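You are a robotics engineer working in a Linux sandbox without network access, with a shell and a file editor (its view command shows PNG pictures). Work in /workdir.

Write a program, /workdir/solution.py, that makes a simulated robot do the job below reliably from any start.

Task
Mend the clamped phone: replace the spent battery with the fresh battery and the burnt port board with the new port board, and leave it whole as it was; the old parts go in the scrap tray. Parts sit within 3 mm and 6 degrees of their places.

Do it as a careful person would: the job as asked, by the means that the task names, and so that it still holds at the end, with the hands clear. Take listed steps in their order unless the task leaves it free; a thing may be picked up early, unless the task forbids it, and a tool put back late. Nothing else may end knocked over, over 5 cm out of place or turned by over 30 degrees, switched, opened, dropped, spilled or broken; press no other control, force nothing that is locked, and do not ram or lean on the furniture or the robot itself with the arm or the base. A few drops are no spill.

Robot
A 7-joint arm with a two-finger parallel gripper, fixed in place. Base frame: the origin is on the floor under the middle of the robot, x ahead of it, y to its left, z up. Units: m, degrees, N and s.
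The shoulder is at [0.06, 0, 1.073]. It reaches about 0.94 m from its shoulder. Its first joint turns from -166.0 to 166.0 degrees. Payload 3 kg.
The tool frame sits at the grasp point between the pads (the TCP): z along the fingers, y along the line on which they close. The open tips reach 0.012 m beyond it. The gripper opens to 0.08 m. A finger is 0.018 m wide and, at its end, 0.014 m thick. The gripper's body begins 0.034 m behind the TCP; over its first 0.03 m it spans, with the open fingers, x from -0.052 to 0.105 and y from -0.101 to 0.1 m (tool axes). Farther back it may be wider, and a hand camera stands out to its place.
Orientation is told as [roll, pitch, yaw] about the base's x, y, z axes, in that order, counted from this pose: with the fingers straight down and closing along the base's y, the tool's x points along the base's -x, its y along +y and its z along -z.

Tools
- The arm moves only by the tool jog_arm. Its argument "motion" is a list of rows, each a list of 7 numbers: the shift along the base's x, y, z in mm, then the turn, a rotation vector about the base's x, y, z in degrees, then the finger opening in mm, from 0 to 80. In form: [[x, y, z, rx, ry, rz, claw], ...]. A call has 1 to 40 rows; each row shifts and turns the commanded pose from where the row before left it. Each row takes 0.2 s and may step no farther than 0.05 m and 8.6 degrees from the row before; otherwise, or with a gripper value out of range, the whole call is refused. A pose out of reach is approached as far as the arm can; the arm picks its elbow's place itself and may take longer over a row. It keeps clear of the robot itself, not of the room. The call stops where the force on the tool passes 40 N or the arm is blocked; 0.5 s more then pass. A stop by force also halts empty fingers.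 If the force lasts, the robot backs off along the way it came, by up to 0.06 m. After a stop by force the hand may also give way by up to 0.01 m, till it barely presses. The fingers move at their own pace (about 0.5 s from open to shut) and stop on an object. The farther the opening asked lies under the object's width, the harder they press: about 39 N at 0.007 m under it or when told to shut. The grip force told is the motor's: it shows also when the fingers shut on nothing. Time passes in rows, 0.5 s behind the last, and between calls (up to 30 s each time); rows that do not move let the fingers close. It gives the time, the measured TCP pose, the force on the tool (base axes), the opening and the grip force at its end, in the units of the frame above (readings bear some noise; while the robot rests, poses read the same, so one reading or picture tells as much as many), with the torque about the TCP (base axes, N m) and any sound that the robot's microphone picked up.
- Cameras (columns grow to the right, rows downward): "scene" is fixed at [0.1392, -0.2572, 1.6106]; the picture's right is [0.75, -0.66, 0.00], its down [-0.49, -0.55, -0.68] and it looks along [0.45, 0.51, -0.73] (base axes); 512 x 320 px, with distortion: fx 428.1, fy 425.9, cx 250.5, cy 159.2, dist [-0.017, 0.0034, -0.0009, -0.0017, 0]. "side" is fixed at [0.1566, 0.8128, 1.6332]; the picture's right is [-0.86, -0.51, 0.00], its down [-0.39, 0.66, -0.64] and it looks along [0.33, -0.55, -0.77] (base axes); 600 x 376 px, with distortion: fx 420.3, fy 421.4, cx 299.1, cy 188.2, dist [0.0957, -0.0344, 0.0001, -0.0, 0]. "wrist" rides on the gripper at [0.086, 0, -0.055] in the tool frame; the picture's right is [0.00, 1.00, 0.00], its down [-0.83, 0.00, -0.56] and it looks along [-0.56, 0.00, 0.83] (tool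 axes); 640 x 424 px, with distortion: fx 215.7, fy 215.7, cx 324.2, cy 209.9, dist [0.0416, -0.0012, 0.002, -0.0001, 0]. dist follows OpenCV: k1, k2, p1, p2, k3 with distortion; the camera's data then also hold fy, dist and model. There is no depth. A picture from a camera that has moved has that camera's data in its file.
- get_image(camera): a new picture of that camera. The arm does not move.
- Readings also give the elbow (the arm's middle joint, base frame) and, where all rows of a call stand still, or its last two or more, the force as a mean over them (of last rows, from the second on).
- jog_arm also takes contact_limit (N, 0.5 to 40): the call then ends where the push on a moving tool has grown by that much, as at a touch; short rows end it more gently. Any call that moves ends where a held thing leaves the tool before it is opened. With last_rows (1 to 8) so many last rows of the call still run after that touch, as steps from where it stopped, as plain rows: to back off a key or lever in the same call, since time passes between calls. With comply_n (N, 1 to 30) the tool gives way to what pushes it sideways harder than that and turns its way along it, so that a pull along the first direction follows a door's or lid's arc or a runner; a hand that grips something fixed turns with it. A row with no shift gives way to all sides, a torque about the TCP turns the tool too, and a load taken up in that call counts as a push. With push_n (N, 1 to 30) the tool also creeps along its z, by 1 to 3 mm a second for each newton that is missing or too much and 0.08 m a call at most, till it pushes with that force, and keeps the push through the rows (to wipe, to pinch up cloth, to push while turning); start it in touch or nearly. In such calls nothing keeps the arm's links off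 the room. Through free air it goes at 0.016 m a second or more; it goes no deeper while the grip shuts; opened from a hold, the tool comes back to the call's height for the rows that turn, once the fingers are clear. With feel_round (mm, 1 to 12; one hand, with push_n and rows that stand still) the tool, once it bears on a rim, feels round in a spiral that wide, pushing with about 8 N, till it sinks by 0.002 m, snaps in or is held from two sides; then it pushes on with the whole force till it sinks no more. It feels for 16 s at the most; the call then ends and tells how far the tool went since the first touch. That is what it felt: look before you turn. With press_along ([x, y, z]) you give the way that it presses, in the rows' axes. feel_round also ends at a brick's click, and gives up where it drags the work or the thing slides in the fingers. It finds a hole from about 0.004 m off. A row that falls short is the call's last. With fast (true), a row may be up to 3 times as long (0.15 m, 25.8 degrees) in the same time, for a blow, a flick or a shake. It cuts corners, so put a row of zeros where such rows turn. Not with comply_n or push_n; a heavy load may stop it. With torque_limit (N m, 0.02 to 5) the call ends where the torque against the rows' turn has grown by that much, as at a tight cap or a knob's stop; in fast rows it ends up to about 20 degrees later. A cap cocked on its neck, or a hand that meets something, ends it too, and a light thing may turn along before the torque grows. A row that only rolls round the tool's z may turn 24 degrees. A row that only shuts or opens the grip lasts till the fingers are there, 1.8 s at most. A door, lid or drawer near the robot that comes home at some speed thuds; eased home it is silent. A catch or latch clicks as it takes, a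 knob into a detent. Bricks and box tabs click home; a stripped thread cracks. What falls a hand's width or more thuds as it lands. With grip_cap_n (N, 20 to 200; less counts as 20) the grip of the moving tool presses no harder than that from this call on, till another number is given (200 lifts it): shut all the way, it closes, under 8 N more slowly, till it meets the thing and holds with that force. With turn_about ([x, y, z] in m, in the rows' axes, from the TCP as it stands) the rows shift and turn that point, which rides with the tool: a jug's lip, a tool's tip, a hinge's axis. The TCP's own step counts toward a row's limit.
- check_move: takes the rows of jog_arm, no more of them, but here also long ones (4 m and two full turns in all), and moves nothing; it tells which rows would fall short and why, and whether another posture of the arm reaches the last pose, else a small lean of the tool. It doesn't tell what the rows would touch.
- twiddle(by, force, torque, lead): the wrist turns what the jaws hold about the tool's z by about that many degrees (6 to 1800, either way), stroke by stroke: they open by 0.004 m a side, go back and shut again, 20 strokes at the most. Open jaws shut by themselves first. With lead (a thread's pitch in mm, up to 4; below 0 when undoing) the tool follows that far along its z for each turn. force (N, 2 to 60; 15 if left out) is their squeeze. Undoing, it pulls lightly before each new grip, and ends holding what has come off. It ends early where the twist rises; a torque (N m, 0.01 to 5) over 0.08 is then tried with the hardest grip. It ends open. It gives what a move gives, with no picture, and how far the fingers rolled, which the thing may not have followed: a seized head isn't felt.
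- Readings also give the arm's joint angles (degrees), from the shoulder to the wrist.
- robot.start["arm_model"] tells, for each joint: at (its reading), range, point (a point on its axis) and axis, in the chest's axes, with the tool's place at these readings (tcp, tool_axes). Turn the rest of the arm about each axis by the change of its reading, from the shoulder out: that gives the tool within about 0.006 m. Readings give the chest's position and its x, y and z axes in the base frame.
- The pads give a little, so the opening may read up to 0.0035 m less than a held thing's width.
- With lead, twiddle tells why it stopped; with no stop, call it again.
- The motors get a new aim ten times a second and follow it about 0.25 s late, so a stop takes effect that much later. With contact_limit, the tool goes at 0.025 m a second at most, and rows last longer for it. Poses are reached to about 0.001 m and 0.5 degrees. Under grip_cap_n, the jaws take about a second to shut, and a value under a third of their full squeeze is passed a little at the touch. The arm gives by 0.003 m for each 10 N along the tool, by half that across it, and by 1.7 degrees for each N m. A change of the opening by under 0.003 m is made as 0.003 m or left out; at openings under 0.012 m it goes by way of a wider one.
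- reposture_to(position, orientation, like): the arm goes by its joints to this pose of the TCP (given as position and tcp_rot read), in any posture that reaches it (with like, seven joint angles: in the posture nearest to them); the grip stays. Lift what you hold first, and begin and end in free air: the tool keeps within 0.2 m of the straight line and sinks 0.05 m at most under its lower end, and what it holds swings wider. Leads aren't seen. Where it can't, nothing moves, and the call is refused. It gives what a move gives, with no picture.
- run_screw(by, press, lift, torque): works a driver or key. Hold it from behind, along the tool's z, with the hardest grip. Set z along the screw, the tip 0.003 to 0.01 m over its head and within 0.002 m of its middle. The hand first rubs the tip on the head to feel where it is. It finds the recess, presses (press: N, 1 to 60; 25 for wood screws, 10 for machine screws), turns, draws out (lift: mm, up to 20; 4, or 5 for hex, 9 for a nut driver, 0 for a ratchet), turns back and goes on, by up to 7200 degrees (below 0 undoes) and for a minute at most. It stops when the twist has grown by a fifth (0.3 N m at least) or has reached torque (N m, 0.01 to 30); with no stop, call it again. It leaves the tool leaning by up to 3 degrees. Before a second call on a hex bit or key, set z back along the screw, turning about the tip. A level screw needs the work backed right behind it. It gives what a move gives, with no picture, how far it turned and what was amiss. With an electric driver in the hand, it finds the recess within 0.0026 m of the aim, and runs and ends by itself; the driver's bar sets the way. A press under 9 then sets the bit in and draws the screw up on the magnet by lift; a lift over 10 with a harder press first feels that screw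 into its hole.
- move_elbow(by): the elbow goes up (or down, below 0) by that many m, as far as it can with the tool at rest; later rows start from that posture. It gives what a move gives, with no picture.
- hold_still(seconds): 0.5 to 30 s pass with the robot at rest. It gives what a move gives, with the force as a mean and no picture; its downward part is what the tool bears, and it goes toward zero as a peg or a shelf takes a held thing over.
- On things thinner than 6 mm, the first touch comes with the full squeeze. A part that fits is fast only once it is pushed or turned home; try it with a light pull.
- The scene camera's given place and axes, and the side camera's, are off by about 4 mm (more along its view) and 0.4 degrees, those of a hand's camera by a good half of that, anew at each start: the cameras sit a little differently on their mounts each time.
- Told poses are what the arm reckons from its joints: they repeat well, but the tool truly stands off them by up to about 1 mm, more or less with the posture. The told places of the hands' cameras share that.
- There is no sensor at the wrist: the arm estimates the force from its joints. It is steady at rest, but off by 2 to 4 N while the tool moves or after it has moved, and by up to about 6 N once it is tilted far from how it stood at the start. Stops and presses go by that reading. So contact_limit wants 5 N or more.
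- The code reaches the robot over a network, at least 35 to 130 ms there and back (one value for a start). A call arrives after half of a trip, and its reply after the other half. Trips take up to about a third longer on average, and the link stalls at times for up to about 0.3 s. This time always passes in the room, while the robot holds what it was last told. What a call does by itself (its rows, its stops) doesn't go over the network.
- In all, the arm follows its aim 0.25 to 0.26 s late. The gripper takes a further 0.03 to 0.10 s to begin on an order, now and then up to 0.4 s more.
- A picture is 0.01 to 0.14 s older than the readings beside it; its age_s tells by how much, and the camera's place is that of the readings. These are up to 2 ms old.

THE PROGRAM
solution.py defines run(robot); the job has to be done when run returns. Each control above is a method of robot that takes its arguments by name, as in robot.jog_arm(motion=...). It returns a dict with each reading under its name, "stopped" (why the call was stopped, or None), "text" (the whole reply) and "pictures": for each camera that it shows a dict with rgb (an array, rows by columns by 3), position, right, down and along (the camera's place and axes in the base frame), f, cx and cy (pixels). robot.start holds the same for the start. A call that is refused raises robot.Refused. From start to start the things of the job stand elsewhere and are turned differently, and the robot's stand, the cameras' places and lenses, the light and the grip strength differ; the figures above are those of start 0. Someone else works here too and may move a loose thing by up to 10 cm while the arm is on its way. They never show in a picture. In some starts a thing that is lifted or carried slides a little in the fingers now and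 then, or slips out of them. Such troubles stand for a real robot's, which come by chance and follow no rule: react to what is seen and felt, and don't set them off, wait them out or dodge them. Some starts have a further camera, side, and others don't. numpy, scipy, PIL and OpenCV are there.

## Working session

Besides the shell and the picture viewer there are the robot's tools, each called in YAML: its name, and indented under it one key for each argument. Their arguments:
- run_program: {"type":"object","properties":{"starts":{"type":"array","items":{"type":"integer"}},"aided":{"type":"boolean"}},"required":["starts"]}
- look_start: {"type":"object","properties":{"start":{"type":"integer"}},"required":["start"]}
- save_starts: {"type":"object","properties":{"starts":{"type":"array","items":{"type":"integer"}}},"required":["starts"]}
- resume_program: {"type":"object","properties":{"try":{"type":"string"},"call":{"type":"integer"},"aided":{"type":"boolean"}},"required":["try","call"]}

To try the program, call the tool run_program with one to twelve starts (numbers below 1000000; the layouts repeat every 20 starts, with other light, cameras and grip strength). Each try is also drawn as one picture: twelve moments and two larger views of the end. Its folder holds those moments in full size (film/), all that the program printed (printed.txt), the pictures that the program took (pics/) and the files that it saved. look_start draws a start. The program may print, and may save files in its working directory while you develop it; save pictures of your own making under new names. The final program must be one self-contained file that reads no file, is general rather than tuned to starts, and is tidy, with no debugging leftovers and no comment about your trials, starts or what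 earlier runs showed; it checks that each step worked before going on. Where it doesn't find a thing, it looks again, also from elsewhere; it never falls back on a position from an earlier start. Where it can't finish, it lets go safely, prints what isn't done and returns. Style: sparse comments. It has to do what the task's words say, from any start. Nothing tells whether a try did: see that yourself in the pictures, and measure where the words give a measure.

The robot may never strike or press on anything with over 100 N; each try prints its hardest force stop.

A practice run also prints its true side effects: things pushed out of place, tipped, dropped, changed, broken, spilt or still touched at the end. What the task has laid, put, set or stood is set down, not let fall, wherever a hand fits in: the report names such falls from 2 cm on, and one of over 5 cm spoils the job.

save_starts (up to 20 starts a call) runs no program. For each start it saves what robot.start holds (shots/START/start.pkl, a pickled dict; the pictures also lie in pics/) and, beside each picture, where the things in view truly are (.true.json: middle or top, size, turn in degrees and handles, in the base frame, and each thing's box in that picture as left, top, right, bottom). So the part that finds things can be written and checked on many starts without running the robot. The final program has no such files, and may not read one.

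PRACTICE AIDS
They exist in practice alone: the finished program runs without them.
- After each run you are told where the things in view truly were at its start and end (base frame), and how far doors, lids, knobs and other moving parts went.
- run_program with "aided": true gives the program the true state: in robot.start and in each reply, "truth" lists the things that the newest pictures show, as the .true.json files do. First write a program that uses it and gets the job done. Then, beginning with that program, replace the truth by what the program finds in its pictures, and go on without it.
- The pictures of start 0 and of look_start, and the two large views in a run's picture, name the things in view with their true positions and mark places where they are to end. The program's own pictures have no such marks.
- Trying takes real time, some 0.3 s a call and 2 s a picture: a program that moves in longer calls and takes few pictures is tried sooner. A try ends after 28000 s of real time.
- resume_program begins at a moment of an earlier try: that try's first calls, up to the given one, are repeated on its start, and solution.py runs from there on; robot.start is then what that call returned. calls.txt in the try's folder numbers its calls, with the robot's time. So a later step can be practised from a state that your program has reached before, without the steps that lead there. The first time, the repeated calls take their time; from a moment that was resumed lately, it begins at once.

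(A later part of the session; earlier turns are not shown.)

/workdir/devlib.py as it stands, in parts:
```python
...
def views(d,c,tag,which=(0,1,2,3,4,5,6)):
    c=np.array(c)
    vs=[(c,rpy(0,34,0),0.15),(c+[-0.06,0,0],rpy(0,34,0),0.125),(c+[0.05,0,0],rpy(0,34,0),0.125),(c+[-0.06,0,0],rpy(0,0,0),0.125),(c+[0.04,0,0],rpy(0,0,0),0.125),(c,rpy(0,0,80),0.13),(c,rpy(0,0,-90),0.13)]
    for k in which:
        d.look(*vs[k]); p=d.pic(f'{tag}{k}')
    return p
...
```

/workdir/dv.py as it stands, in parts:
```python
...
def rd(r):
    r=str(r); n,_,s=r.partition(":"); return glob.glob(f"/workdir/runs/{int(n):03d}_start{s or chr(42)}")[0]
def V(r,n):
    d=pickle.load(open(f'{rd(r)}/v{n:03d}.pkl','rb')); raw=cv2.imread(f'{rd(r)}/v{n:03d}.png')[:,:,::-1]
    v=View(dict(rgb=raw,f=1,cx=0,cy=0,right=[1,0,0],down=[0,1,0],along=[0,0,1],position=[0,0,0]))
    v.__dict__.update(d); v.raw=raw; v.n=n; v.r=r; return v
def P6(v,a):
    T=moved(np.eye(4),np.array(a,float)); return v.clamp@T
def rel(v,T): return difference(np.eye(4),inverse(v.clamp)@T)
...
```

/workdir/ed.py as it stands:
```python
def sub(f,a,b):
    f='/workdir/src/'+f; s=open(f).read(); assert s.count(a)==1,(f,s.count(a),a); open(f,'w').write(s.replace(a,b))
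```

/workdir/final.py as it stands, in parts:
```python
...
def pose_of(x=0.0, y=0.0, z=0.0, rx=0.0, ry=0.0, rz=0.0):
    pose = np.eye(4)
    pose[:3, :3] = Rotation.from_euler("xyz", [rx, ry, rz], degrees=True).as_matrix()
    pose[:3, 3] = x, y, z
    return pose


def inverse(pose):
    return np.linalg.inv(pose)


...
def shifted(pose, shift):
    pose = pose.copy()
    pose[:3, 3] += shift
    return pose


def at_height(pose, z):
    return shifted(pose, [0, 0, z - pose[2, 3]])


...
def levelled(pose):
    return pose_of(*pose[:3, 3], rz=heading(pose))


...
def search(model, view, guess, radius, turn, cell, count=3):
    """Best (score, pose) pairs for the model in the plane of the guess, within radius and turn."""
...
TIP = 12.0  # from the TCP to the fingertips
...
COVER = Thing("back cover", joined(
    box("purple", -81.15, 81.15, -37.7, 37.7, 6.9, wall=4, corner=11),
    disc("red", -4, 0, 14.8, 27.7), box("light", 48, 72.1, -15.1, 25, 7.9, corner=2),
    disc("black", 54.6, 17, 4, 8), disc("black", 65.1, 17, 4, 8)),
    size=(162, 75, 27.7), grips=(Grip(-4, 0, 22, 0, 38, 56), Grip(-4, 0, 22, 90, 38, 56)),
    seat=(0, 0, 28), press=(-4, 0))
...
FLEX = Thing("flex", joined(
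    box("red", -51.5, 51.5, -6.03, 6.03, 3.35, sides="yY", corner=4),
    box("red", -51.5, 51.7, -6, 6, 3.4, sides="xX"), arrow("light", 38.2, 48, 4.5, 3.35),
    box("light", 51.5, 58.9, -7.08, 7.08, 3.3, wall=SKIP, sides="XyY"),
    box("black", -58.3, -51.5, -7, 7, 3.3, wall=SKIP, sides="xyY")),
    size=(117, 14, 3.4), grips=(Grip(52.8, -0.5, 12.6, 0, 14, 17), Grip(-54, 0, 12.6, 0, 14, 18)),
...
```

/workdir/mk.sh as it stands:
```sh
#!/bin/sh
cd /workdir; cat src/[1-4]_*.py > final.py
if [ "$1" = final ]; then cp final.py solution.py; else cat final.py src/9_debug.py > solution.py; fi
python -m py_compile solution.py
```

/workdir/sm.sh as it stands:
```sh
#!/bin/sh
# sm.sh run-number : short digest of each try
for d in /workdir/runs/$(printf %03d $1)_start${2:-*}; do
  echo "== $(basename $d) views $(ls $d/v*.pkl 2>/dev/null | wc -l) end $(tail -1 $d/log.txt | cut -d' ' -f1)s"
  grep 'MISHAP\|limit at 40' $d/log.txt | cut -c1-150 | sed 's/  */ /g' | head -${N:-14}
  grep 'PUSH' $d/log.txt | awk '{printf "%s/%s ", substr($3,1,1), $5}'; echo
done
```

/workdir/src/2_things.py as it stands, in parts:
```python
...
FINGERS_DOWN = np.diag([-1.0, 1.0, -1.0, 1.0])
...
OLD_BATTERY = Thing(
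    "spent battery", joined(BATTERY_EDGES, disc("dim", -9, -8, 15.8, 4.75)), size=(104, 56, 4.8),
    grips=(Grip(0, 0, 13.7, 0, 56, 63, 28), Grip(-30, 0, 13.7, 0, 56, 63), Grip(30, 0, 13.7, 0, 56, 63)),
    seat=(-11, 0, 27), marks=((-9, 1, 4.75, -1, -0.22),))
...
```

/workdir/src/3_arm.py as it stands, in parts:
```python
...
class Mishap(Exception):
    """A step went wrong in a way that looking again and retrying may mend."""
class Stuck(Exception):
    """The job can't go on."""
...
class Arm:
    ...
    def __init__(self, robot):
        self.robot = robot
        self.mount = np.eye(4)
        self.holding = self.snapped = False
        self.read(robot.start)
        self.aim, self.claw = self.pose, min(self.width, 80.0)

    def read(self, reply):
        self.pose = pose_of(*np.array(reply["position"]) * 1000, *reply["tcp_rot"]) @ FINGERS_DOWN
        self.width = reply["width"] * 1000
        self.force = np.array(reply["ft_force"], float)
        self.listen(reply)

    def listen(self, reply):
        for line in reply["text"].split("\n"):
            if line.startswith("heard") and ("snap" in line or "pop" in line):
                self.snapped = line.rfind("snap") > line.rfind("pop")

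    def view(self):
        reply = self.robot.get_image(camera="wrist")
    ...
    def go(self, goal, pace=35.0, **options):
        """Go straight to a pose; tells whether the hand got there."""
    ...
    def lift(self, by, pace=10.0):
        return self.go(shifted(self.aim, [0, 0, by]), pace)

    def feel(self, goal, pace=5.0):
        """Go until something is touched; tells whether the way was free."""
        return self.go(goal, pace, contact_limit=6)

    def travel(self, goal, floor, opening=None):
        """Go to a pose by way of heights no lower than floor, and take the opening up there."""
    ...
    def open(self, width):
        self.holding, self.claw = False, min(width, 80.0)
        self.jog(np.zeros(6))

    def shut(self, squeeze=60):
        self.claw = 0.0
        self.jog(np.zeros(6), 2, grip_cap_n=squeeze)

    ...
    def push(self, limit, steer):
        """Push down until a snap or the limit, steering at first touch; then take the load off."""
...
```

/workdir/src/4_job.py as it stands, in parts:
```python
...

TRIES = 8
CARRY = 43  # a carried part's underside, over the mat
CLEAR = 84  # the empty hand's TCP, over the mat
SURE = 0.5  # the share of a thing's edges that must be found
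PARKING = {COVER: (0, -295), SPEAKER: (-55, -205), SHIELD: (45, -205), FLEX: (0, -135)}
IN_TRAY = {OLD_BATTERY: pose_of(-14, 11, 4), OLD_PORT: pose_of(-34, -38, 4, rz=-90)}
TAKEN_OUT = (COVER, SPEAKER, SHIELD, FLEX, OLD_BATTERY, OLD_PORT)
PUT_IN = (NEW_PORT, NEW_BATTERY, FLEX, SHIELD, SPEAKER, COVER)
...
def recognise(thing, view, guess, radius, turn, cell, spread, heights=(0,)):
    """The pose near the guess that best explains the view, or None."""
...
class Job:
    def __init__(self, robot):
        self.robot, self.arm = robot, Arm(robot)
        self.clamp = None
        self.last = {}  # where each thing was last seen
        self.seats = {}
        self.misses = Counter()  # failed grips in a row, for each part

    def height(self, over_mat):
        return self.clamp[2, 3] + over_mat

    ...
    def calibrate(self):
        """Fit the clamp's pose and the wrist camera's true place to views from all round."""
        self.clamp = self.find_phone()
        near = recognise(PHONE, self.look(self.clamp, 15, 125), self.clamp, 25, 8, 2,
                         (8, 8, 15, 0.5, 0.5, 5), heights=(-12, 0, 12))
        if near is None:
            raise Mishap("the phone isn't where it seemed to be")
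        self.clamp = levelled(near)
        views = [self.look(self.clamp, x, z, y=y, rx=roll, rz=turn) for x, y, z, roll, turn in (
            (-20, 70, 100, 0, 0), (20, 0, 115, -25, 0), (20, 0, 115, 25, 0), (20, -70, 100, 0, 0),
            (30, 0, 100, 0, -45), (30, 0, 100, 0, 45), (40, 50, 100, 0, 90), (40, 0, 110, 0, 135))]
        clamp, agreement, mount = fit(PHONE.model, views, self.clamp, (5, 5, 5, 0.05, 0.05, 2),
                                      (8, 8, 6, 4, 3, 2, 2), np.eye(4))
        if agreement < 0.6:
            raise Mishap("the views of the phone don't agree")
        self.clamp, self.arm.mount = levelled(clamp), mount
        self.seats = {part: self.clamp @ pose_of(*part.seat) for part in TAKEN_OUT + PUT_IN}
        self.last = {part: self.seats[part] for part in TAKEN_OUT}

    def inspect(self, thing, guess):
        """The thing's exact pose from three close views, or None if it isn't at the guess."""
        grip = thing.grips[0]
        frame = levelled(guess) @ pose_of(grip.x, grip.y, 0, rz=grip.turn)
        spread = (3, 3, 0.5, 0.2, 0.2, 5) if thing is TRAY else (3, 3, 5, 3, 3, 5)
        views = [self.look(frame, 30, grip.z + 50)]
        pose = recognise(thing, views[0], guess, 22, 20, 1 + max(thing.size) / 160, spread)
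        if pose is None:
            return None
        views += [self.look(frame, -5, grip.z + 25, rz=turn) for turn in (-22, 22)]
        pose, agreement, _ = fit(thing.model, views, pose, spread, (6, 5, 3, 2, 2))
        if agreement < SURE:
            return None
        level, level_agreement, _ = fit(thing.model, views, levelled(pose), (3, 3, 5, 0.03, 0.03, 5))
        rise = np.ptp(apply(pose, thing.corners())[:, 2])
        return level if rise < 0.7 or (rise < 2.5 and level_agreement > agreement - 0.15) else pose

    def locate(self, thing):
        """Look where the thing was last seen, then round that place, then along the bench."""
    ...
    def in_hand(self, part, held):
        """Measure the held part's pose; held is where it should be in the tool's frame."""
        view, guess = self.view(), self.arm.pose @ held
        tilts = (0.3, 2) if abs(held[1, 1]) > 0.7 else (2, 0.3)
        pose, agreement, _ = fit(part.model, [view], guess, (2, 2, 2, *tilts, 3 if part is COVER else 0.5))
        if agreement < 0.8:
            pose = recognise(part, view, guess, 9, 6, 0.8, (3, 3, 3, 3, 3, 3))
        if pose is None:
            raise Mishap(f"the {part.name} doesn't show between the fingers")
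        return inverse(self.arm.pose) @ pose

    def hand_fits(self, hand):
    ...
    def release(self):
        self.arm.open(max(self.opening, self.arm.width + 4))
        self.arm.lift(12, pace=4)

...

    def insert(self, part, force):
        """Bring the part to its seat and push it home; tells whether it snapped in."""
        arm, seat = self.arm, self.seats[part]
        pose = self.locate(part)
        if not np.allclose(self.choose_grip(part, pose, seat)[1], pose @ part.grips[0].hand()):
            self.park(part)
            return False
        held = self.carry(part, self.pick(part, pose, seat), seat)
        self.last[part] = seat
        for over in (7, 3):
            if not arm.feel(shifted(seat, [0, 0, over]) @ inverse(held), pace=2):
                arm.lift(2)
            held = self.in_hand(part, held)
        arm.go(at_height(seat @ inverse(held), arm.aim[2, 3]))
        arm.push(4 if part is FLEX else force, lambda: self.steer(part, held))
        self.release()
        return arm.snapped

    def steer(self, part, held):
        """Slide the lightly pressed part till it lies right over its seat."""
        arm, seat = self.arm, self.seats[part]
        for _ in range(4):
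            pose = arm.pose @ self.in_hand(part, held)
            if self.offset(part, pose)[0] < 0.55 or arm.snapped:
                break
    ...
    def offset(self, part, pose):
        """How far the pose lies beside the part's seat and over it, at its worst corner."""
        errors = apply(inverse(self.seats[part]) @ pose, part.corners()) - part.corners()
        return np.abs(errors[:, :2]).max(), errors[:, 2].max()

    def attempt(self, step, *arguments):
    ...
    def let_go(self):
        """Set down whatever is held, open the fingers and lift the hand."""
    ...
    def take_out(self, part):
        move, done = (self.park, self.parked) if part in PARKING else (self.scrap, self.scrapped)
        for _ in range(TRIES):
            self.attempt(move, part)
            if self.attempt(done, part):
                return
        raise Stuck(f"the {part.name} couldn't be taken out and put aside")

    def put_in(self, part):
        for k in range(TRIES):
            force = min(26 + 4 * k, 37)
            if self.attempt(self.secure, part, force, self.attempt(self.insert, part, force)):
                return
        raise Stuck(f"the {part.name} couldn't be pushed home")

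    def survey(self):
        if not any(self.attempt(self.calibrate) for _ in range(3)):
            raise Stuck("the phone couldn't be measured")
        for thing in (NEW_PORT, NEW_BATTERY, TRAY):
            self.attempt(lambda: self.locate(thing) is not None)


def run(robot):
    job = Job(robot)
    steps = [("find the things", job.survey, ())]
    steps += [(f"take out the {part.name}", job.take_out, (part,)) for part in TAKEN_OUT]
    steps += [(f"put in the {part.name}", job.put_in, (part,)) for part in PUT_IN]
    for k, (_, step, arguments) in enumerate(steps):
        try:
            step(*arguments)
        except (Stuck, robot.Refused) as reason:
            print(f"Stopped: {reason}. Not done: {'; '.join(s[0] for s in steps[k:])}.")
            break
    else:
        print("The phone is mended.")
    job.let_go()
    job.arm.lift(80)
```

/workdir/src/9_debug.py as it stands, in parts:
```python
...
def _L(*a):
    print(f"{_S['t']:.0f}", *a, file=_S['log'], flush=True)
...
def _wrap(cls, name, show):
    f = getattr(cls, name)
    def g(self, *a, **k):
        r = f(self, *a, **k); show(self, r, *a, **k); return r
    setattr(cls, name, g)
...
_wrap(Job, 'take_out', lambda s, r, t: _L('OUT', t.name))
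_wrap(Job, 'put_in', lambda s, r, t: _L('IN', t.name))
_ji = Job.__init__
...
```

```bash
cd /workdir && cat runs/023_start9/printed.txt | cut -c1-220; grep CAL runs/02[123]*/log.txt
```

```text
the fingers don't get round the flex; trying again
the fingers don't get round the flex; trying again
the fingers don't get round the flex; trying again
the fingers don't get round the flex; trying again
the fingers don't get round the flex; trying again
the part slipped out of the fingers; trying again
the fingers don't get round the flex; trying again
the fingers don't get round the flex; trying again
Stopped: the flex couldn't be pushed home. Not done: put in the flex; put in the shield; put in the loudspeaker; put in the back cover.
runs/021_start1/log.txt:23 CAL [745.79 148.2  742.06   0.     0.    -0.09] [ 2.37 -1.92 -0.96 -0.02  0.17 -0.08]
runs/021_start15/log.txt:23 CAL [279.01 491.21 741.62   0.     0.    45.02] [ 0.41 -0.12 -5.66  0.03  0.27  0.02]
runs/021_start6/log.txt:22 CAL [745.2  149.85 741.5    0.     0.    -0.02] [-0.42 -2.63  0.47 -0.4  -0.08  0.13]
runs/022_start1/log.txt:23 CAL [745.8  148.2  741.91   0.     0.    -0.08] [ 2.46 -1.85 -0.87  0.03  0.14 -0.1 ]
runs/022_start3/log.txt:24 CAL [645.12 251.13 741.84   0.     0.     0.04] [ 0.45  0.06 -3.4  -0.17  0.12 -0.07]
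runs/022_start6/log.txt:22 CAL [745.18 149.89 742.05   0.     0.    -0.13] [-0.43 -1.84  0.   -0.21 -0.14  0.27]
runs/023_start2/log.txt:22 CAL [744.8  151.98 740.83   0.     0.     0.13] [ 1.54 -0.68 -4.21 -0.12 -0.15  0.16]
runs/023_start4/log.txt:22 CAL [694.5   99.52 741.32   0.     0.    -0.04] [ 0.69  0.21 -1.31 -0.16  0.11  0.01]
runs/023_start5/log.txt:23 CAL [644.96 200.29 740.6    0.     0.    -0.05] [ 0.99 -3.53  4.31 -0.36  0.    0.15]
runs/023_start7/log.txt:23 CAL [644.97 200.76 740.72   0.     0.    -0.03] [-0.35  0.95  1.83 -0.07  0.11  0.05]
runs/023_start8/log.txt:23 CAL [645.   100.74 741.97   0.     0.    -0.15] [ 1.51 -0.27  1.39 -0.15 -0.22  0.33]
runs/023_start9/log.txt:22 CAL [645.49  99.74 740.97   0.     0.    -0.21] [ 1.92  0.31 -0.27 -0.04 -0.16  0.35]
```

```bash
cd /workdir && for d in runs/022_start* runs/023_start[24578]; do echo == $d; awk '/IN fresh battery/{f=1} /IN flex/{f=0} f' $d/log.txt | grep -v ' fit ' | grep 'straddle\|PUSH\|heard\|LOC\|OFF\|MISHAP' | cut -c1-130 | head -24; done
```

```text
== runs/022_start1
394   LOC flex [   1.84 -134.26    0.17   -0.      0.     -0.2 ]
415    PUSH False peak 5.3 sank 0.0
424   LOC flex [-12.32 -11.96  30.06   0.     0.01  -0.97]
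424   OFF flex [1.03 1.07]
444    PUSH False peak 33.4 sank 2.7
463    PUSH False peak 32.8 sank 1.6
470   LOC flex [-12.2  -12.07  29.99   0.     0.01  -8.78]
470   OFF flex [9.08 1.  ]
476   LOC flex [-12.19 -12.07  29.98   0.     0.01  -8.76]
495    PUSH False peak 4.7 sank 1.6
504   LOC flex [-11.89 -12.37  30.15  -0.    -0.    -0.92]
504   OFF flex [1.31 1.16]
514       jog [ 40.02 -12.54  45.49  -0.    -0.1   -0.72] F [-2.4  0.7  7.5] w 0.0 heard: snap 
515    PUSH True peak 6.3 sank 3.3
522   LOC flex [-11.82 -12.02  28.84  -0.    -0.    -0.51]
522   OFF flex [ 0.55 -0.15]
== runs/022_start3
413   LOC flex [  11.38 -134.95   -0.46    0.      0.      0.01]
433   OFF flex [0.16 1.5 ]
434    PUSH False peak 7.2 sank 2.0
443   LOC flex [-11.56 -12.36  30.1    0.    -0.    -0.34]
443   OFF flex [0.71 1.1 ]
452       jog [ 40.68 -12.66  44.76  -0.1   -0.1   -0.34] F [-1.1 -0.6  0.5] w 0.0 heard: snap 
453    PUSH True peak 0.7 sank 4.0
460   LOC flex [-11.81 -12.1   28.95  -0.    -0.    -0.45]
460   OFF flex [ 0.56 -0.04]
== runs/022_start6
410   LOC flex [   1.2  -134.35   -0.19    0.     -0.     -0.13]
429    PUSH False peak 4.8 sank 0.8
437   LOC flex [-11.85 -12.41  30.11   0.    -0.     0.37]
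437   OFF flex [0.78 1.11]
448       jog [ 40.15 -11.3   45.05   0.1   -0.1    0.53] F [0.  0.4 7.2] w 0.0 heard: snap 
449    PUSH True peak 6.8 sank 3.9
456   LOC flex [-11.82 -12.1   28.87   0.    -0.01   0.33]
456   OFF flex [ 0.44 -0.13]
== runs/023_start2
417   LOC flex [   1.56 -136.25   -0.29    0.     -0.     -0.04]
424    straddle True [  54.   -136.8    12.87    0.      0.1    -0.13] depth 2.2
436    PUSH False peak 5.1 sank 2.3
444   LOC flex [-11.89 -12.39  30.09  -0.    -0.01  -0.34]
444   OFF flex [0.74 1.1 ]
452       jog [ 40.28 -12.17  46.17  -0.1   -0.1   -0.23] F [-0.4 -2.1  0.5] w 0.0 heard: snap 
453    PUSH True peak 2.7 sank 2.8
459   LOC flex [-11.96 -12.12  29.16   0.     0.01  -0.6 ]
459   OFF flex [0.73 0.17]
== runs/023_start4
435   LOC flex [   1.32 -135.56   -0.07    0.     -0.      0.24]
442    straddle True [  53.89 -135.68   12.78   -0.1    -0.1     0.34] depth 2.5
455    PUSH False peak 4.6 sank 0.8
464   LOC flex [-11.87 -12.37  30.02  -0.    -0.     0.15]
464   OFF flex [0.52 1.02]
472       jog [ 40.11 -12.79  45.78  -0.     0.1    0.14] F [0.7 1.7 2.2] w 0.0 heard: snap 
473    PUSH True peak 2.3 sank 2.6
479   LOC flex [-11.81 -12.    28.8    0.    -0.    -0.12]
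479   OFF flex [ 0.21 -0.19]
== runs/023_start5
477   LOC flex [   0.7  -133.43   -0.15    0.      0.     -0.3 ]
484    straddle True [  54.26 -133.64   13.6    -0.1     0.1    -0.25] depth 1.6
495   OFF flex [0.75 1.95]
496   OFF flex [0.37 1.67]
498    PUSH False peak 5.0 sank 1.3
506   LOC flex [-11.88 -12.29  30.15   0.     0.    -0.4 ]
506   OFF flex [0.7  1.15]
514   OFF flex [0.73 1.92]
515   OFF flex [0.71 1.79]
516   OFF flex [0.31 1.46]
517       jog [ 39.85 -11.86  46.4    0.1    0.1    0.25] F [ 0.2 -0.6  7.7] w 0.0 heard: snap 
518    PUSH True peak 5.9 sank 2.3
525   LOC flex [-11.8  -12.08  28.95  -0.    -0.    -0.11]
525   OFF flex [ 0.21 -0.05]
== runs/023_start7
601   LOC flex [   1.65 -135.15   -0.28    0.     -0.      0.18]
608    straddle True [  54.39 -135.24   13.68    0.     -0.2     0.33] depth 1.4
619   OFF flex [0.43 1.57]
621    PUSH False peak 6.1 sank 1.5
629   LOC flex [-12.   -11.93  30.11   0.    -0.    -0.39]
629   OFF flex [0.47 1.11]
638   OFF flex [0.5  1.84]
638       jog [ 40.13 -12.04  46.28  -0.    -0.1   -0.27] F [-0.4  0.   7. ] w 0.0 heard: snap 
639    PUSH True peak 6.2 sank 2.0
646   LOC flex [-11.78 -12.04  28.94   0.    -0.    -0.4 ]
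646   OFF flex [ 0.45 -0.05]
== runs/023_start8
390   LOC flex [   1.3  -135.61   -0.23    0.     -0.     -0.09]
397    straddle True [  54.74 -136.3    12.93    0.      0.     -0.05] depth 2.2
410    PUSH False peak 4.8 sank 1.4
418   LOC flex [-11.94 -11.94  30.13   0.    -0.01  -0.51]
418   OFF flex [0.57 1.14]
426       jog [ 40.23 -12.33  46.03   0.2   -0.    -0.55] F [-0.5  0.4  1.5] w 0.0 heard: snap 
427    PUSH True peak 0.8 sank 3.2
434   LOC flex [-11.82 -11.99  28.97  -0.    -0.01  -0.41]
434   OFF flex [ 0.44 -0.02]
```

```bash
cd /workdir && for d in runs/022_start* runs/023_start*; do echo == $d; grep -v ' fit ' $d/log.txt | grep 'spent battery\|LOC scrap' | grep 'HAND\|LOC' | cut -c1-110 | tail -7; done
```

```text
== runs/022_start1
211   LOC spent battery [-11.19  -0.01  27.     0.    -0.    -0.03]
221    HAND spent battery [-13.    -0.15  37.11  -0.69   0.52  -1.24] change [-1.43 -0.38  0.58 -0.7   0.64 -1
226    HAND spent battery [-31.9  363.22  41.46   0.83   0.92   1.45] change [ 1.45  0.01 -1.4   0.83  1.09  1
238   LOC spent battery [-32.68 362.27   3.91   0.     0.01  -0.  ]
244   LOC scrap tray [-19.67 352.27  -0.33  -0.    -0.01   0.06]
249   LOC scrap tray [-19.7  352.18  -0.38  -0.01  -0.02   0.05]
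288   LOC scrap tray [-19.5  351.98  -0.39  -0.01  -0.02   0.02]
== runs/022_start3
253   LOC spent battery [-11.07  -0.07  26.87   0.    -0.01  -0.02]
262    HAND spent battery [-12.45  -0.3   36.56  -0.22  -0.72  -0.49] change [-0.29  0.02  0.76 -0.23 -0.8  -0
266    HAND spent battery [-33.8  362.14  43.81   0.54  -0.85   0.4 ] change [ 0.12 -0.07  0.81  0.47 -0.63  0
280   LOC spent battery [-32.76 363.89   4.01   0.     0.     0.37]
285   LOC scrap tray [-19.89 351.44  -0.78   0.    -0.    -0.01]
290   LOC scrap tray [-20.2  351.52  -0.58   0.01  -0.     0.01]
329   LOC scrap tray [-20.27 351.76  -0.7    0.01   0.    -0.01]
== runs/022_start6
204   LOC spent battery [-11.11  -0.1   26.93   0.    -0.01  -0.03]
214    HAND spent battery [-11.58  -0.32  34.42   0.01   0.14  -0.24] change [-0.04  0.1   0.21  0.    0.07 -0
218    HAND spent battery [-35.81 363.18  43.24  -0.19   0.14  -0.36] change [-1.08 -0.25 -0.03 -0.21  0.3  -0
230   LOC spent battery [-33.83 363.72   3.87   0.     0.     0.72]
236   LOC scrap tray [-20.86 351.46  -0.43   0.    -0.01  -0.03]
241   LOC scrap tray [-21.   351.77  -0.4    0.    -0.    -0.04]
279   LOC scrap tray [-20.88 351.69  -0.34   0.01  -0.01  -0.01]
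== runs/023_start2
204   LOC spent battery [-11.09  -0.04  26.92  -0.    -0.01  -0.04]
214    HAND spent battery [-11.52   0.56  34.4    0.15  -1.12  -0.09] change [ 0.38  0.51  0.54  0.14 -1.1  -0
217    HAND spent battery [-34.37 362.3   44.46   0.12  -0.08  -0.24] change [-0.78  0.18  0.42  0.07  0.14 -0
230   LOC spent battery [-32.91 362.55   3.65   0.     0.    -0.19]
235   LOC scrap tray [-19.92 351.42  -0.68   0.    -0.    -0.01]
240   LOC scrap tray [-19.88 351.38  -0.64  -0.    -0.01   0.02]
277   LOC scrap tray [-19.76 351.52  -0.45   0.    -0.    -0.01]
== runs/023_start4
218    HAND spent battery [-32.67 364.79  42.63  -0.31  -0.17  -0.23] change [ 0.17  0.05 -0.18 -0.21 -0.04 -0
232   LOC spent battery [-33.81 363.82   3.7   -0.     0.     0.25]
237   LOC scrap tray [-20.26 352.21  -0.33   0.     0.01   0.04]
242   LOC scrap tray [-20.19 351.86  -0.45   0.    -0.     0.07]
276   LOC scrap tray [-20.23 352.15  -0.51  -0.    -0.     0.02]
282   LOC scrap tray [-20.21 352.08  -0.44  -0.    -0.01   0.03]
321   LOC scrap tray [-20.09 352.28  -0.63  -0.    -0.     0.02]
== runs/023_start5
280   LOC spent battery [-10.95  -0.05  26.81  -0.    -0.    -0.02]
289    HAND spent battery [-11.81  -0.39  33.74   0.01   0.04  -0.06] change [-0.45 -0.02  0.21  0.01  0.12 -0
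292    HAND spent battery [-33.61 363.12  42.16  -0.02   0.06   0.05] change [0.23 0.05 0.02 0.07 0.01 0.11]
305   LOC spent battery [-33.59 362.95   3.4    0.    -0.    -0.24]
310   LOC scrap tray [-20.49 351.64  -0.81   0.    -0.    -0.03]
316   LOC scrap tray [-20.53 351.62  -0.67   0.    -0.     0.01]
353   LOC scrap tray [-20.16 351.73  -0.37   0.    -0.    -0.07]
== runs/023_start7
419   LOC spent battery [-10.78  -0.2   28.11   0.    -0.01   0.86]
428    HAND spent battery [-11.07   0.61  36.51   0.09  -0.11   0.77] change [ 0.32  0.85  0.12  0.19 -0.19 -0
432    HAND spent battery [-34.41 363.    42.29  -0.42   0.03  -0.12] change [-0.45  0.2  -0.02 -0.11  0.04 -0
445   LOC spent battery [-34.26 364.1    3.98   0.     0.01   0.11]
450   LOC scrap tray [-19.95 352.46  -0.47  -0.    -0.01   0.05]
455   LOC scrap tray [-19.89 352.52  -0.54   0.    -0.     0.03]
493   LOC scrap tray [-19.97 353.03  -0.42   0.    -0.01  -0.08]
== runs/023_start8
207   LOC spent battery [-11.12  -0.01  26.89  -0.    -0.01  -0.01]
216    HAND spent battery [-11.65   1.45  35.6   -0.13  -0.47  -0.03] change [ 0.25  1.56  0.17 -0.03 -0.25  0
220    HAND spent battery [-34.69 363.49  42.37  -0.09  -0.22  -0.07] change [-0.14 -0.12 -0.13 -0.05 -0.05 -0
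233   LOC spent battery [-33.86 363.2    4.21   0.     0.01  -0.07]
239   LOC scrap tray [-20.69 351.24  -0.72   0.    -0.01  -0.18]
244   LOC scrap tray [-20.34 351.69  -0.25  -0.    -0.02  -0.15]
284   LOC scrap tray [-20.25 351.48  -0.39  -0.01  -0.02  -0.11]
== runs/023_start9
370   LOC spent battery [-23.83 191.97  16.86   0.    -0.01  -1.93]
379    HAND spent battery [-23.79 191.95  26.25  -0.12  -0.09  -1.88] change [ 0.2   0.07  0.15 -0.11 -0.18 -0
382    HAND spent battery [-35.4  363.23  42.98   0.21  -0.33  -0.25] change [-0.4   0.43  0.03 -0.07 -0.14 -0
395   LOC spent battery [-35.35 363.28   4.13   0.     0.01  -0.06]
400   LOC scrap tray [-21.46 352.16  -0.6    0.    -0.01   0.  ]
405   LOC scrap tray [-21.07 352.04  -0.66  -0.    -0.    -0.02]
443   LOC scrap tray [-21.26 352.38  -0.32   0.    -0.     0.02]
```

```bash
cd /workdir && ./mk.sh && cat > t30.py <<'E'
from dv import *
import re
for r in ['22:1','22:3','22:6','23:2','23:4','23:5','23:7','23:8','23:9']:
    L=open(rd(r)+'/log.txt').read().split('\n')
    i=[k for k,l in enumerate(L) if 'OUT burnt port' in l][0]
    ns=[eval(re.search(r'\[[\d, ]+\]',l).group(0)) for l in L[:i] if ' fit ' in l][-1]
    vs=[V(r,n) for n in ns]
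    p=recognise(OLD_BATTERY,vs[0],P6(vs[0],[-34,363,4,0,0,0]),40,20,1.5,(3,3,3,1,1,5))
    print(r,ns,None if p is None else rel(vs[0],p))
E
python t30.py
```

```text
22:1 [99, 100, 101] [-33.27 370.73   4.56   0.03   0.23   0.63]
22:3 [115, 116, 117] [-32.63 372.74   4.18   0.4    0.23   0.27]
22:6 [99, 100, 101] [-33.95 378.74   4.62   0.41   0.44   2.34]
23:2 [99, 100, 101] [-33.34 382.01   4.15   0.37   0.52   1.9 ]
23:4 [114, 115, 116] [-33.49 377.32   3.17   0.02  -0.16  -1.49]
23:5 [123, 124, 125] [-34.38 383.32   3.95   0.29   0.26   2.12]
23:7 [170, 171, 172] [-34.52 381.61   3.8    0.27   0.05   1.35]
23:8 [99, 100, 101] [-34.08 384.97   3.83   0.16   0.06   3.16]
23:9 [156, 157, 158] [-35.85 384.44   3.93   0.28   0.11   5.12]
```

```bash
cd /workdir && cat > t31.py <<'E'
from dv import *
import re
for r,n0 in [('23:9',156),('23:8',99)]:
    for n in range(n0-8,n0+1):
        v=V(r,n)
        p=recognise(OLD_BATTERY,v,P6(v,[-34,363,4,0,0,0]),40,20,1.5,(3,3,3,1,1,5))
        print(r,n,rel(v,v.tool@FINGERS_DOWN),round(v.opening,1),None if p is None else rel(v,p))
E
python t31.py; grep -n 'burnt port' runs/023_start9/log.txt | head; awk '$2>=424 && $2<=432' runs/023_start9/calls.txt | head -20; sed -n 1,5p runs/023_start9/calls.txt
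```

```text
23:9 148 [-68.98  22.71  46.03   0.08   0.08  90.01] 18.9 None
23:9 149 [-68.78  22.71  41.73   0.     0.    89.91] 18.9 None
23:9 150 [-68.98  22.51  50.63   0.     0.    89.91] 12.2 None
23:9 151 [-31.86 314.55  57.83   0.2   -0.7    0.81] 12.2 [-35.16 363.21   3.68   0.37   0.08   0.03]
23:9 152 [-31.86 314.55  57.83   0.2   -0.7    0.81] 12.2 [-35.32 362.98   4.09   0.5    0.27   0.21]
23:9 153 [ -3.26 314.45  84.03   0.     0.1   -0.19] 80.0 [-35.81 384.24   3.73   0.34   0.02   5.14]
23:9 154 [-37.46 316.12  84.93   0.2   -0.04 -22.19] 80.0 [-35.94 384.32   4.03   0.13   0.17   5.1 ]
23:9 155 [-37.45 312.42  83.93   0.1    0.02  22.21] 80.0 [-36.04 383.77   4.31   0.28   0.24   5.08]
23:9 156 [  8.6  352.2   88.73  -0.1    0.1   -0.19] 80.0 [-35.85 384.44   3.93   0.28   0.11   5.12]
23:8 91 [-68.66  22.49  46.43  -0.24   0.08  90.05] 18.7 None
23:8 92 [-68.76  22.29  41.23  -0.31  -0.    90.05] 18.5 None
23:8 93 [-68.96  22.29  49.03   0.    -0.16  90.05] 12.0 None
23:8 94 [-30.2  313.69  56.33   0.39   1.2    0.74] 12.0 [-34.22 363.3    3.82   0.07   0.1   -0.02]
23:8 95 [-30.2  313.69  56.33   0.39   1.2    0.74] 12.0 [-34.17 363.54   4.2    0.29  -0.09   0.09]
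23:8 96 [ -3.2  313.56  83.83   0.     0.2   -0.05] 80.0 [-34.02 385.13   3.74   0.3    0.09   3.23]
23:8 97 [-37.   315.37  84.03  -0.16  -0.28 -22.25] 80.0 [-34.49 385.49   3.66  -0.05  -0.13   3.21]
23:8 98 [-36.4  311.87  84.03   0.12  -0.08  22.05] 80.0 [-34.35 385.32   4.96   0.4    0.01   3.25]
23:8 99 [ 11.01 351.09  89.23  -0.3    0.    -0.15] 80.0 [-34.08 384.97   3.83   0.16   0.06   3.16]
440:412   LOC burnt port board [-69.13  -0.07  26.73   0.     0.     0.06]
454:421    HAND burnt port board [-68.86  -0.88  35.96  -0.77  -0.38  -0.62] change [ 0.57 -0.13 -0.14 -0.77 -0.38 -0.83]
455:421   PICKED burnt port board
457:425    HAND burnt port board [-55.42 314.77  42.62  -0.29   0.04 -89.81] change [-0.66 -0.36 -0.25 -0.14  0.02 -0.08]
465:438   LOC burnt port board [-54.58 314.67   3.62   0.    -0.   -89.7 ]
472:443 OUT burnt port board
395 425.2 s jog_arm
396 425.3 s get_image
397 425.4 s get_image
398 427.7 s jog_arm
399 429.8 s jog_arm
400 430.8 s jog_arm
1 1.6 s jog_arm
2 1.7 s get_image
3 4.9 s jog_arm
4 5.0 s get_image
5 6.5 s jog_arm
```

```bash
cd /workdir && cp -r src src_v2 && cat > e40.py <<'E'
from ed import sub
sub('3_arm.py', """        self.holding = self.snapped = False
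""", """        self.holding = self.snapped = self.popped = False
""")
sub('3_arm.py', """                self.snapped = line.rfind("snap") > line.rfind("pop")
""", """                self.snapped = line.rfind("snap") > line.rfind("pop")
                self.popped |= "pop" in line
""")
sub('4_job.py', "OLD_BATTERY: pose_of(-14, 11, 4)", "OLD_BATTERY: pose_of(-14, 16, 4)")
sub('4_job.py', """SURE = 0.5 """, """OVER_BATTERY = 45  # the lowest TCP, over the mat, at which the fingers clear the battery
SURE = 0.5 """)
sub('4_job.py', """        self.misses = Counter()  # failed grips in a row, for each part
""", """        self.misses = Counter()  # failed grips in a row, for each part
        self.opening = 80  # the opening with which the held part was taken
""")
sub('4_job.py', """        self.clamp, self.arm.mount = levelled(clamp), mount
""", """        self.clamp, self.arm.mount = levelled(clamp), mount
        rise = [0, 0, self.feel_knob()]
        self.clamp = shifted(self.clamp, rise)
        self.arm.mount = inverse(views[0].told) @ shifted(views[0].pose, rise)
""")
sub('4_job.py', """    def inspect(self, thing, guess):
""", """    def feel_knob(self):
        \"\"\"How much higher the shut fingertips find the cover's knob than the camera does.\"\"\"
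        arm = self.arm
        touch = self.clamp @ pose_of(*COVER.press, COVER.seat[2] + COVER.size[2] + TIP) @ FINGERS_DOWN
        arm.shut()
        arm.travel(shifted(touch, [0, 0, 5]), self.height(CLEAR))
        if arm.feel(shifted(touch, [0, 0, -8]), pace=1) or abs(arm.pose[2, 3] - touch[2, 3]) > 3.5:
            raise Mishap("the cover's knob isn't felt where it is seen")
        return arm.pose[2, 3] - touch[2, 3]

    def inspect(self, thing, guess):
""")
sub('4_job.py', """        if agreement < 0.8:
            pose = recognise(part, view, guess, 9, 6, 0.8, (3, 3, 3, 3, 3, 3))
        if pose is None:
            raise Mishap(f"the {part.name} doesn't show between the fingers")
        return inverse(self.arm.pose) @ pose
""", """        slid = recognise(part, view, guess, 9, 6, 0.8, (3, 3, 3, 3, 3, 3)) if agreement < 0.8 else None
        if slid is None and agreement < 0.8 * SURE:
            raise Mishap(f"the {part.name} doesn't show between the fingers")
        return inverse(self.arm.pose) @ (pose if slid is None else slid)
""")
sub('4_job.py', """    def insert(self, part, force):
        \"\"\"Bring the part to its seat and push it home; tells whether it snapped in.\"\"\"
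        arm, seat = self.arm, self.seats[part]
        pose = self.locate(part)
""", """    def insert(self, part, force, again):
        \"\"\"Bring the part to its seat and push it home; tells whether it may be in.\"\"\"
        arm, seat = self.arm, self.seats[part]
        pose = self.locate(part)
        if not again and max(self.offset(part, pose)) < 2:
            return True
""")
sub('4_job.py', """        for over in (7, 3):
            if not arm.feel(shifted(seat, [0, 0, over]) @ inverse(held), pace=2):
                arm.lift(2)
            held = self.in_hand(part, held)
        arm.go(at_height(seat @ inverse(held), arm.aim[2, 3]))
        arm.push(4 if part is FLEX else force, lambda: self.steer(part, held))
        self.release()
""", """        for over in (7, 3):
            hand = shifted(seat, [0, 0, over]) @ inverse(held)
            if part is FLEX:
                hand = at_height(hand, self.height(OVER_BATTERY + over - 3))
            if not arm.feel(hand, pace=2):
                arm.lift(2)
            held = self.in_hand(part, held)
        arm.go(at_height(seat @ inverse(held), arm.aim[2, 3]))
        if part is FLEX:  # pushed in the grip, it would bring the fingers against the battery
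            arm.snapped = False
            self.steer(part, held)
        else:
            arm.push(force, lambda: self.steer(part, held))
        self.release()
""")
sub('4_job.py', """            if self.attempt(done, part):
                return
        raise Stuck(f"the {part.name} couldn't be taken out and put aside")

    def put_in(self, part):
        for k in range(TRIES):
            force = min(26 + 4 * k, 37)
            if self.attempt(self.secure, part, force, self.attempt(self.insert, part, force)):
                return
        raise Stuck(f"the {part.name} couldn't be pushed home")
""", """            if self.attempt(done, part):
                return True
        raise Stuck(f"the {part.name} couldn't be taken out and put aside")

    def put_in(self, part):
        \"\"\"Tells whether the part went home with nothing heard to come loose meanwhile.\"\"\"
        self.arm.popped = False
        for k, force in enumerate(FORCES):
            if self.attempt(self.secure, part, force, self.attempt(self.insert, part, force, k > 0)):
                return not self.arm.popped
        return False
""")
sub('4_job.py', """TRIES = 8
""", """TRIES = 8
FORCES = (26, 30, 34, 37, 37)  # N, try by try
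""")
s=open('src/4_job.py').read()
i=s.index('def run(robot):')
s=s[:i]+'''    def work(self, plan):
        """Go through the plan; where a part won't go in, lay bare what is under it and begin anew."""
        self.survey()
        restarts = 3
        while plan:
            step, part = plan[0]
            if step(self, part):
                del plan[0]
                continue
            if not restarts:
                raise Stuck(f"the {part.name} couldn't be pushed home")
            restarts -= 1
            print(f"something may be loose under the {part.name}; opening the phone again")
            over = [p for p in reversed(PUT_IN[:PUT_IN.index(part) + 1]) if p in PARKING]
            plan[:] = plan_for(over)


def plan_for(taken_out):
    return [(Job.take_out, part) for part in taken_out] + [(Job.put_in, part) for part in PUT_IN]


def run(robot):
    job, plan = Job(robot), plan_for(TAKEN_OUT)
    try:
        job.work(plan)
        print("The phone is mended.")
    except (Stuck, robot.Refused) as reason:
        left = (f"{'put in' if step is Job.put_in else 'take out'} the {part.name}" for step, part in plan)
        print(f"Stopped: {reason}. Not done: {'; '.join(left)}.")
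    job.let_go()
    job.arm.lift(80)
'''
s=s.replace("is not None)\n\n\n    def work","is not None)\n\n    def work")
open('src/4_job.py','w').write(s)
s=open('src/9_debug.py').read()
s=s.replace("lambda s, r, t: _L('IN', t.name))","lambda s, r, t: _L('IN', t.name, r))")
s+="_wrap(Job, 'feel_knob', lambda s, r: _L('KNOB', round(r, 2), round(s.clamp[2, 3], 2), s.arm.force))\n"
open('src/9_debug.py','w').write(s)
E
python e40.py && ./mk.sh && tail -50 final.py
```

```text
            self.attempt(move, part)
            if self.attempt(done, part):
                return True
        raise Stuck(f"the {part.name} couldn't be taken out and put aside")

    def put_in(self, part):
        """Tells whether the part went home with nothing heard to come loose meanwhile."""
        self.arm.popped = False
        for k, force in enumerate(FORCES):
            if self.attempt(self.secure, part, force, self.attempt(self.insert, part, force, k > 0)):
                return not self.arm.popped
        return False

    def survey(self):
        if not any(self.attempt(self.calibrate) for _ in range(3)):
            raise Stuck("the phone couldn't be measured")
        for thing in (NEW_PORT, NEW_BATTERY, TRAY):
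            self.attempt(lambda: self.locate(thing) is not None)

    def work(self, plan):
        """Go through the plan; where a part won't go in, lay bare what is under it and begin anew."""
        self.survey()
        restarts = 3
        while plan:
            step, part = plan[0]
            if step(self, part):
                del plan[0]
                continue
            if not restarts:
                raise Stuck(f"the {part.name} couldn't be pushed home")
            restarts -= 1
            print(f"something may be loose under the {part.name}; opening the phone again")
            over = [p for p in reversed(PUT_IN[:PUT_IN.index(part) + 1]) if p in PARKING]
            plan[:] = plan_for(over)


def plan_for(taken_out):
    return [(Job.take_out, part) for part in taken_out] + [(Job.put_in, part) for part in PUT_IN]


def run(robot):
    job, plan = Job(robot), plan_for(TAKEN_OUT)
    try:
        job.work(plan)
        print("The phone is mended.")
    except (Stuck, robot.Refused) as reason:
        left = (f"{'put in' if step is Job.put_in else 'take out'} the {part.name}" for step, part in plan)
        print(f"Stopped: {reason}. Not done: {'; '.join(left)}.")
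    job.let_go()
    job.arm.lift(80)
```

run_program:
  starts: [9,10,11,12,13,14]

```text
start 9: the program ran to its end; ended at 529 s after 520 calls; force stops 0; side effects: none; picture: runs/024_start9/film.png
truly, at the start (base frame, m): new port board middle [0.544, 0.282, 0.757], turned -92.0 degrees; fresh battery middle [0.627, 0.278, 0.757], turned -92.0 degrees; purple back cover middle [0.645, 0.1, 0.784], turned -90.0 degrees; scrap top [0.625, 0.452, 0.746], turned 0.0 degrees; spares board middle [0.601, 0.279, 0.748], turned -92.0 degrees
truly, at the end (base frame, m): new port board middle [0.576, 0.1, 0.772], turned -90.0 degrees; fresh battery middle [0.639, 0.1, 0.772], turned -90.0 degrees; purple back cover middle [0.645, 0.1, 0.784], turned -90.0 degrees; spent battery middle [0.617, 0.469, 0.749], turned -90.0 degrees; burnt port board middle [0.591, 0.41, 0.749], turned -173.0 degrees; scrap top [0.625, 0.452, 0.746], turned 0.0 degrees; spares board middle [0.601, 0.279, 0.748], turned -92.0 degrees; phone leaflet middle [0.965, 0.085, 0.873], turned -93.0 degrees; scrap tray middle [0.625, 0.452, 0.752], turned 0.0 degrees
the part slipped out of the fingers; trying again
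The phone is mended.

start 10: the program ran to its end; ended at 544 s after 541 calls; force stops 0; side effects: none; picture: runs/024_start10/film.png
truly, at the start (base frame, m): new port board middle [0.54, 0.245, 0.757], turned -75.0 degrees; fresh battery middle [0.62, 0.267, 0.757], turned -75.0 degrees; purple back cover middle [0.645, 0.05, 0.784], turned -90.0 degrees; scrap top [0.625, 0.402, 0.746], turned 0.0 degrees
truly, at the end (base frame, m): new port board middle [0.576, 0.05, 0.772], turned -90.0 degrees; fresh battery middle [0.639, 0.05, 0.772], turned -90.0 degrees; purple back cover middle [0.645, 0.05, 0.784], turned -90.0 degrees; spent battery middle [0.616, 0.418, 0.749], turned -90.0 degrees; burnt port board middle [0.591, 0.364, 0.749], turned 180.0 degrees; scrap top [0.625, 0.402, 0.746], turned 0.0 degrees; spares board middle [0.595, 0.26, 0.748], turned -75.0 degrees; phone leaflet middle [0.934, 0.069, 0.873], turned -89.0 degrees; scrap tray middle [0.625, 0.402, 0.752], turned 0.0 degrees
something may be loose under the fresh battery; opening the phone again
The phone is mended.

start 11: the program ran to its end; ended at 533 s after 536 calls; force stops 0; side effects: none; picture: runs/024_start11/film.png
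truly, at the start (base frame, m): new port board middle [0.527, 0.303, 0.757], turned -105.0 degrees; fresh battery middle [0.607, 0.282, 0.757], turned -105.0 degrees; purple back cover middle [0.645, 0.1, 0.784], turned -90.0 degrees; scrap top [0.625, 0.452, 0.746], turned 0.0 degrees; spares board middle [0.582, 0.288, 0.748], turned -105.0 degrees
truly, at the end (base frame, m): new port board middle [0.576, 0.1, 0.772], turned -90.0 degrees; fresh battery middle [0.639, 0.1, 0.772], turned -90.0 degrees; purple back cover middle [0.645, 0.1, 0.784], turned -90.0 degrees; spent battery middle [0.616, 0.469, 0.749], turned -90.0 degrees; burnt port board middle [0.592, 0.414, 0.749], turned 180.0 degrees; scrap top [0.625, 0.452, 0.746], turned 0.0 degrees; spares board middle [0.582, 0.288, 0.748], turned -105.0 degrees; phone leaflet middle [0.98, 0.062, 0.873], turned -84.0 degrees; scrap tray middle [0.625, 0.452, 0.752], turned 0.0 degrees
the flex isn't well between the fingers; trying again
The phone is mended.

start 12: the program ran to its end; ended at 538 s after 518 calls; force stops 0; side effects: none; picture: runs/024_start12/film.png
truly, at the start (base frame, m): new port board middle [0.572, 0.376, 0.757], turned -101.0 degrees; fresh battery middle [0.654, 0.36, 0.757], turned -101.0 degrees; purple back cover middle [0.695, 0.15, 0.784], turned -90.0 degrees; scrap top [0.675, 0.502, 0.746], turned 0.0 degrees; spares board middle [0.628, 0.365, 0.748], turned -101.0 degrees
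truly, at the end (base frame, m): new port board middle [0.626, 0.15, 0.772], turned -90.0 degrees; fresh battery middle [0.689, 0.15, 0.772], turned -90.0 degrees; purple back cover middle [0.695, 0.15, 0.784], turned -90.0 degrees; spent battery middle [0.666, 0.519, 0.749], turned -90.0 degrees; burnt port board middle [0.64, 0.463, 0.749], turned 180.0 degrees; scrap top [0.675, 0.502, 0.746], turned 0.0 degrees; spares board middle [0.628, 0.365, 0.748], turned -101.0 degrees; phone leaflet middle [1.02, 0.098, 0.873], turned -85.0 degrees; scrap tray middle [0.675, 0.502, 0.752], turned 0.0 degrees
The phone is mended.

start 13: the program ran to its end; ended at 512 s after 504 calls; force stops 0; side effects: none; picture: runs/024_start13/film.png
truly, at the start (base frame, m): new port board middle [0.559, 0.45, 0.757], turned -102.0 degrees; fresh battery middle [0.641, 0.433, 0.757], turned -102.0 degrees; purple back cover middle [0.595, 0.25, 0.784], turned -90.0 degrees; scrap top [0.575, 0.602, 0.746], turned 0.0 degrees
truly, at the end (base frame, m): new port board middle [0.526, 0.25, 0.772], turned -90.0 degrees; fresh battery middle [0.589, 0.25, 0.772], turned -90.0 degrees; purple back cover middle [0.595, 0.25, 0.784], turned -90.0 degrees; spent battery middle [0.567, 0.618, 0.749], turned -90.0 degrees; burnt port board middle [0.542, 0.565, 0.749], turned -180.0 degrees; scrap top [0.575, 0.602, 0.746], turned 0.0 degrees; spares board middle [0.615, 0.438, 0.748], turned -102.0 degrees; phone leaflet middle [0.917, 0.223, 0.873], turned -92.0 degrees; scrap tray middle [0.575, 0.602, 0.752], turned 0.0 degrees
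The phone is mended.

start 14: the program ran to its end; ended at 540 s after 536 calls; force stops 0; side effects: none; picture: runs/024_start14/film.png
truly, at the start (base frame, m): new port board middle [0.498, 0.451, 0.757], turned -104.0 degrees; fresh battery middle [0.579, 0.431, 0.757], turned -104.0 degrees; purple back cover middle [0.595, 0.25, 0.784], turned -90.0 degrees; scrap top [0.575, 0.602, 0.746], turned 0.0 degrees; spares board middle [0.553, 0.437, 0.748], turned -104.0 degrees
truly, at the end (base frame, m): new port board middle [0.526, 0.25, 0.772], turned -90.0 degrees; fresh battery middle [0.589, 0.25, 0.772], turned -90.0 degrees; purple back cover middle [0.595, 0.25, 0.784], turned -90.0 degrees; spent battery middle [0.567, 0.618, 0.749], turned -90.0 degrees; burnt port board middle [0.541, 0.565, 0.749], turned 180.0 degrees; scrap top [0.575, 0.602, 0.746], turned 0.0 degrees; spares board middle [0.553, 0.437, 0.748], turned -104.0 degrees; phone leaflet middle [0.955, 0.236, 0.873], turned -93.0 degrees; scrap tray middle [0.575, 0.602, 0.752], turned 0.0 degrees
the flex has moved; trying again
The phone is mended.
```

```bash
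cd /workdir && ./sm.sh 24 && grep -h 'KNOB' runs/024*/log.txt
```

```text
== 024_start10 views 198 end 540s
T/3.7 F/16.9 T/6.1 T/11.0 T/12.0 T/21.5 
== 024_start11 views 195 end 529s
360 MISHAP the flex isn't well between the fingers [ 53.38 -137.12 15.7 1.89 2.61 0.48]
T/3.7 T/11.6 T/5.5 T/16.5 T/4.2 T/14.6 
== 024_start12 views 185 end 534s
T/5.0 T/16.4 T/3.4 T/12.5 T/7.2 T/22.9 
== 024_start13 views 183 end 509s
T/2.7 T/7.7 T/7.7 T/8.7 T/6.2 T/20.1 
== 024_start14 views 194 end 537s
363 MISHAP the flex has moved [ 53.59 -134.86 18.5 0. -0.2 0.1 ]
T/5.8 T/6.0 T/5.2 T/12.7 T/2.8 T/12.9 
== 024_start9 views 187 end 526s
263 MISHAP the part slipped out of the fingers [-32.45 314.9 56.9 -0.4 -0. 0.75]
T/8.7 T/14.9 T/7.0 T/11.6 T/9.8 T/21.3 
32 KNOB 1.48 741.42 [ 0.6 -0.7  0.4]
32 KNOB 1.2 740.9 [0.4 1.2 0.3]
32 KNOB 1.16 740.84 [-1.6  0.6  1.1]
32 KNOB 1.52 741.38 [ 0.7 -1.2 -1. ]
34 KNOB 1.7 740.9 [1.3 0.9 2.7]
31 KNOB 2.14 740.86 [-0.3 -1.2  2. ]
```

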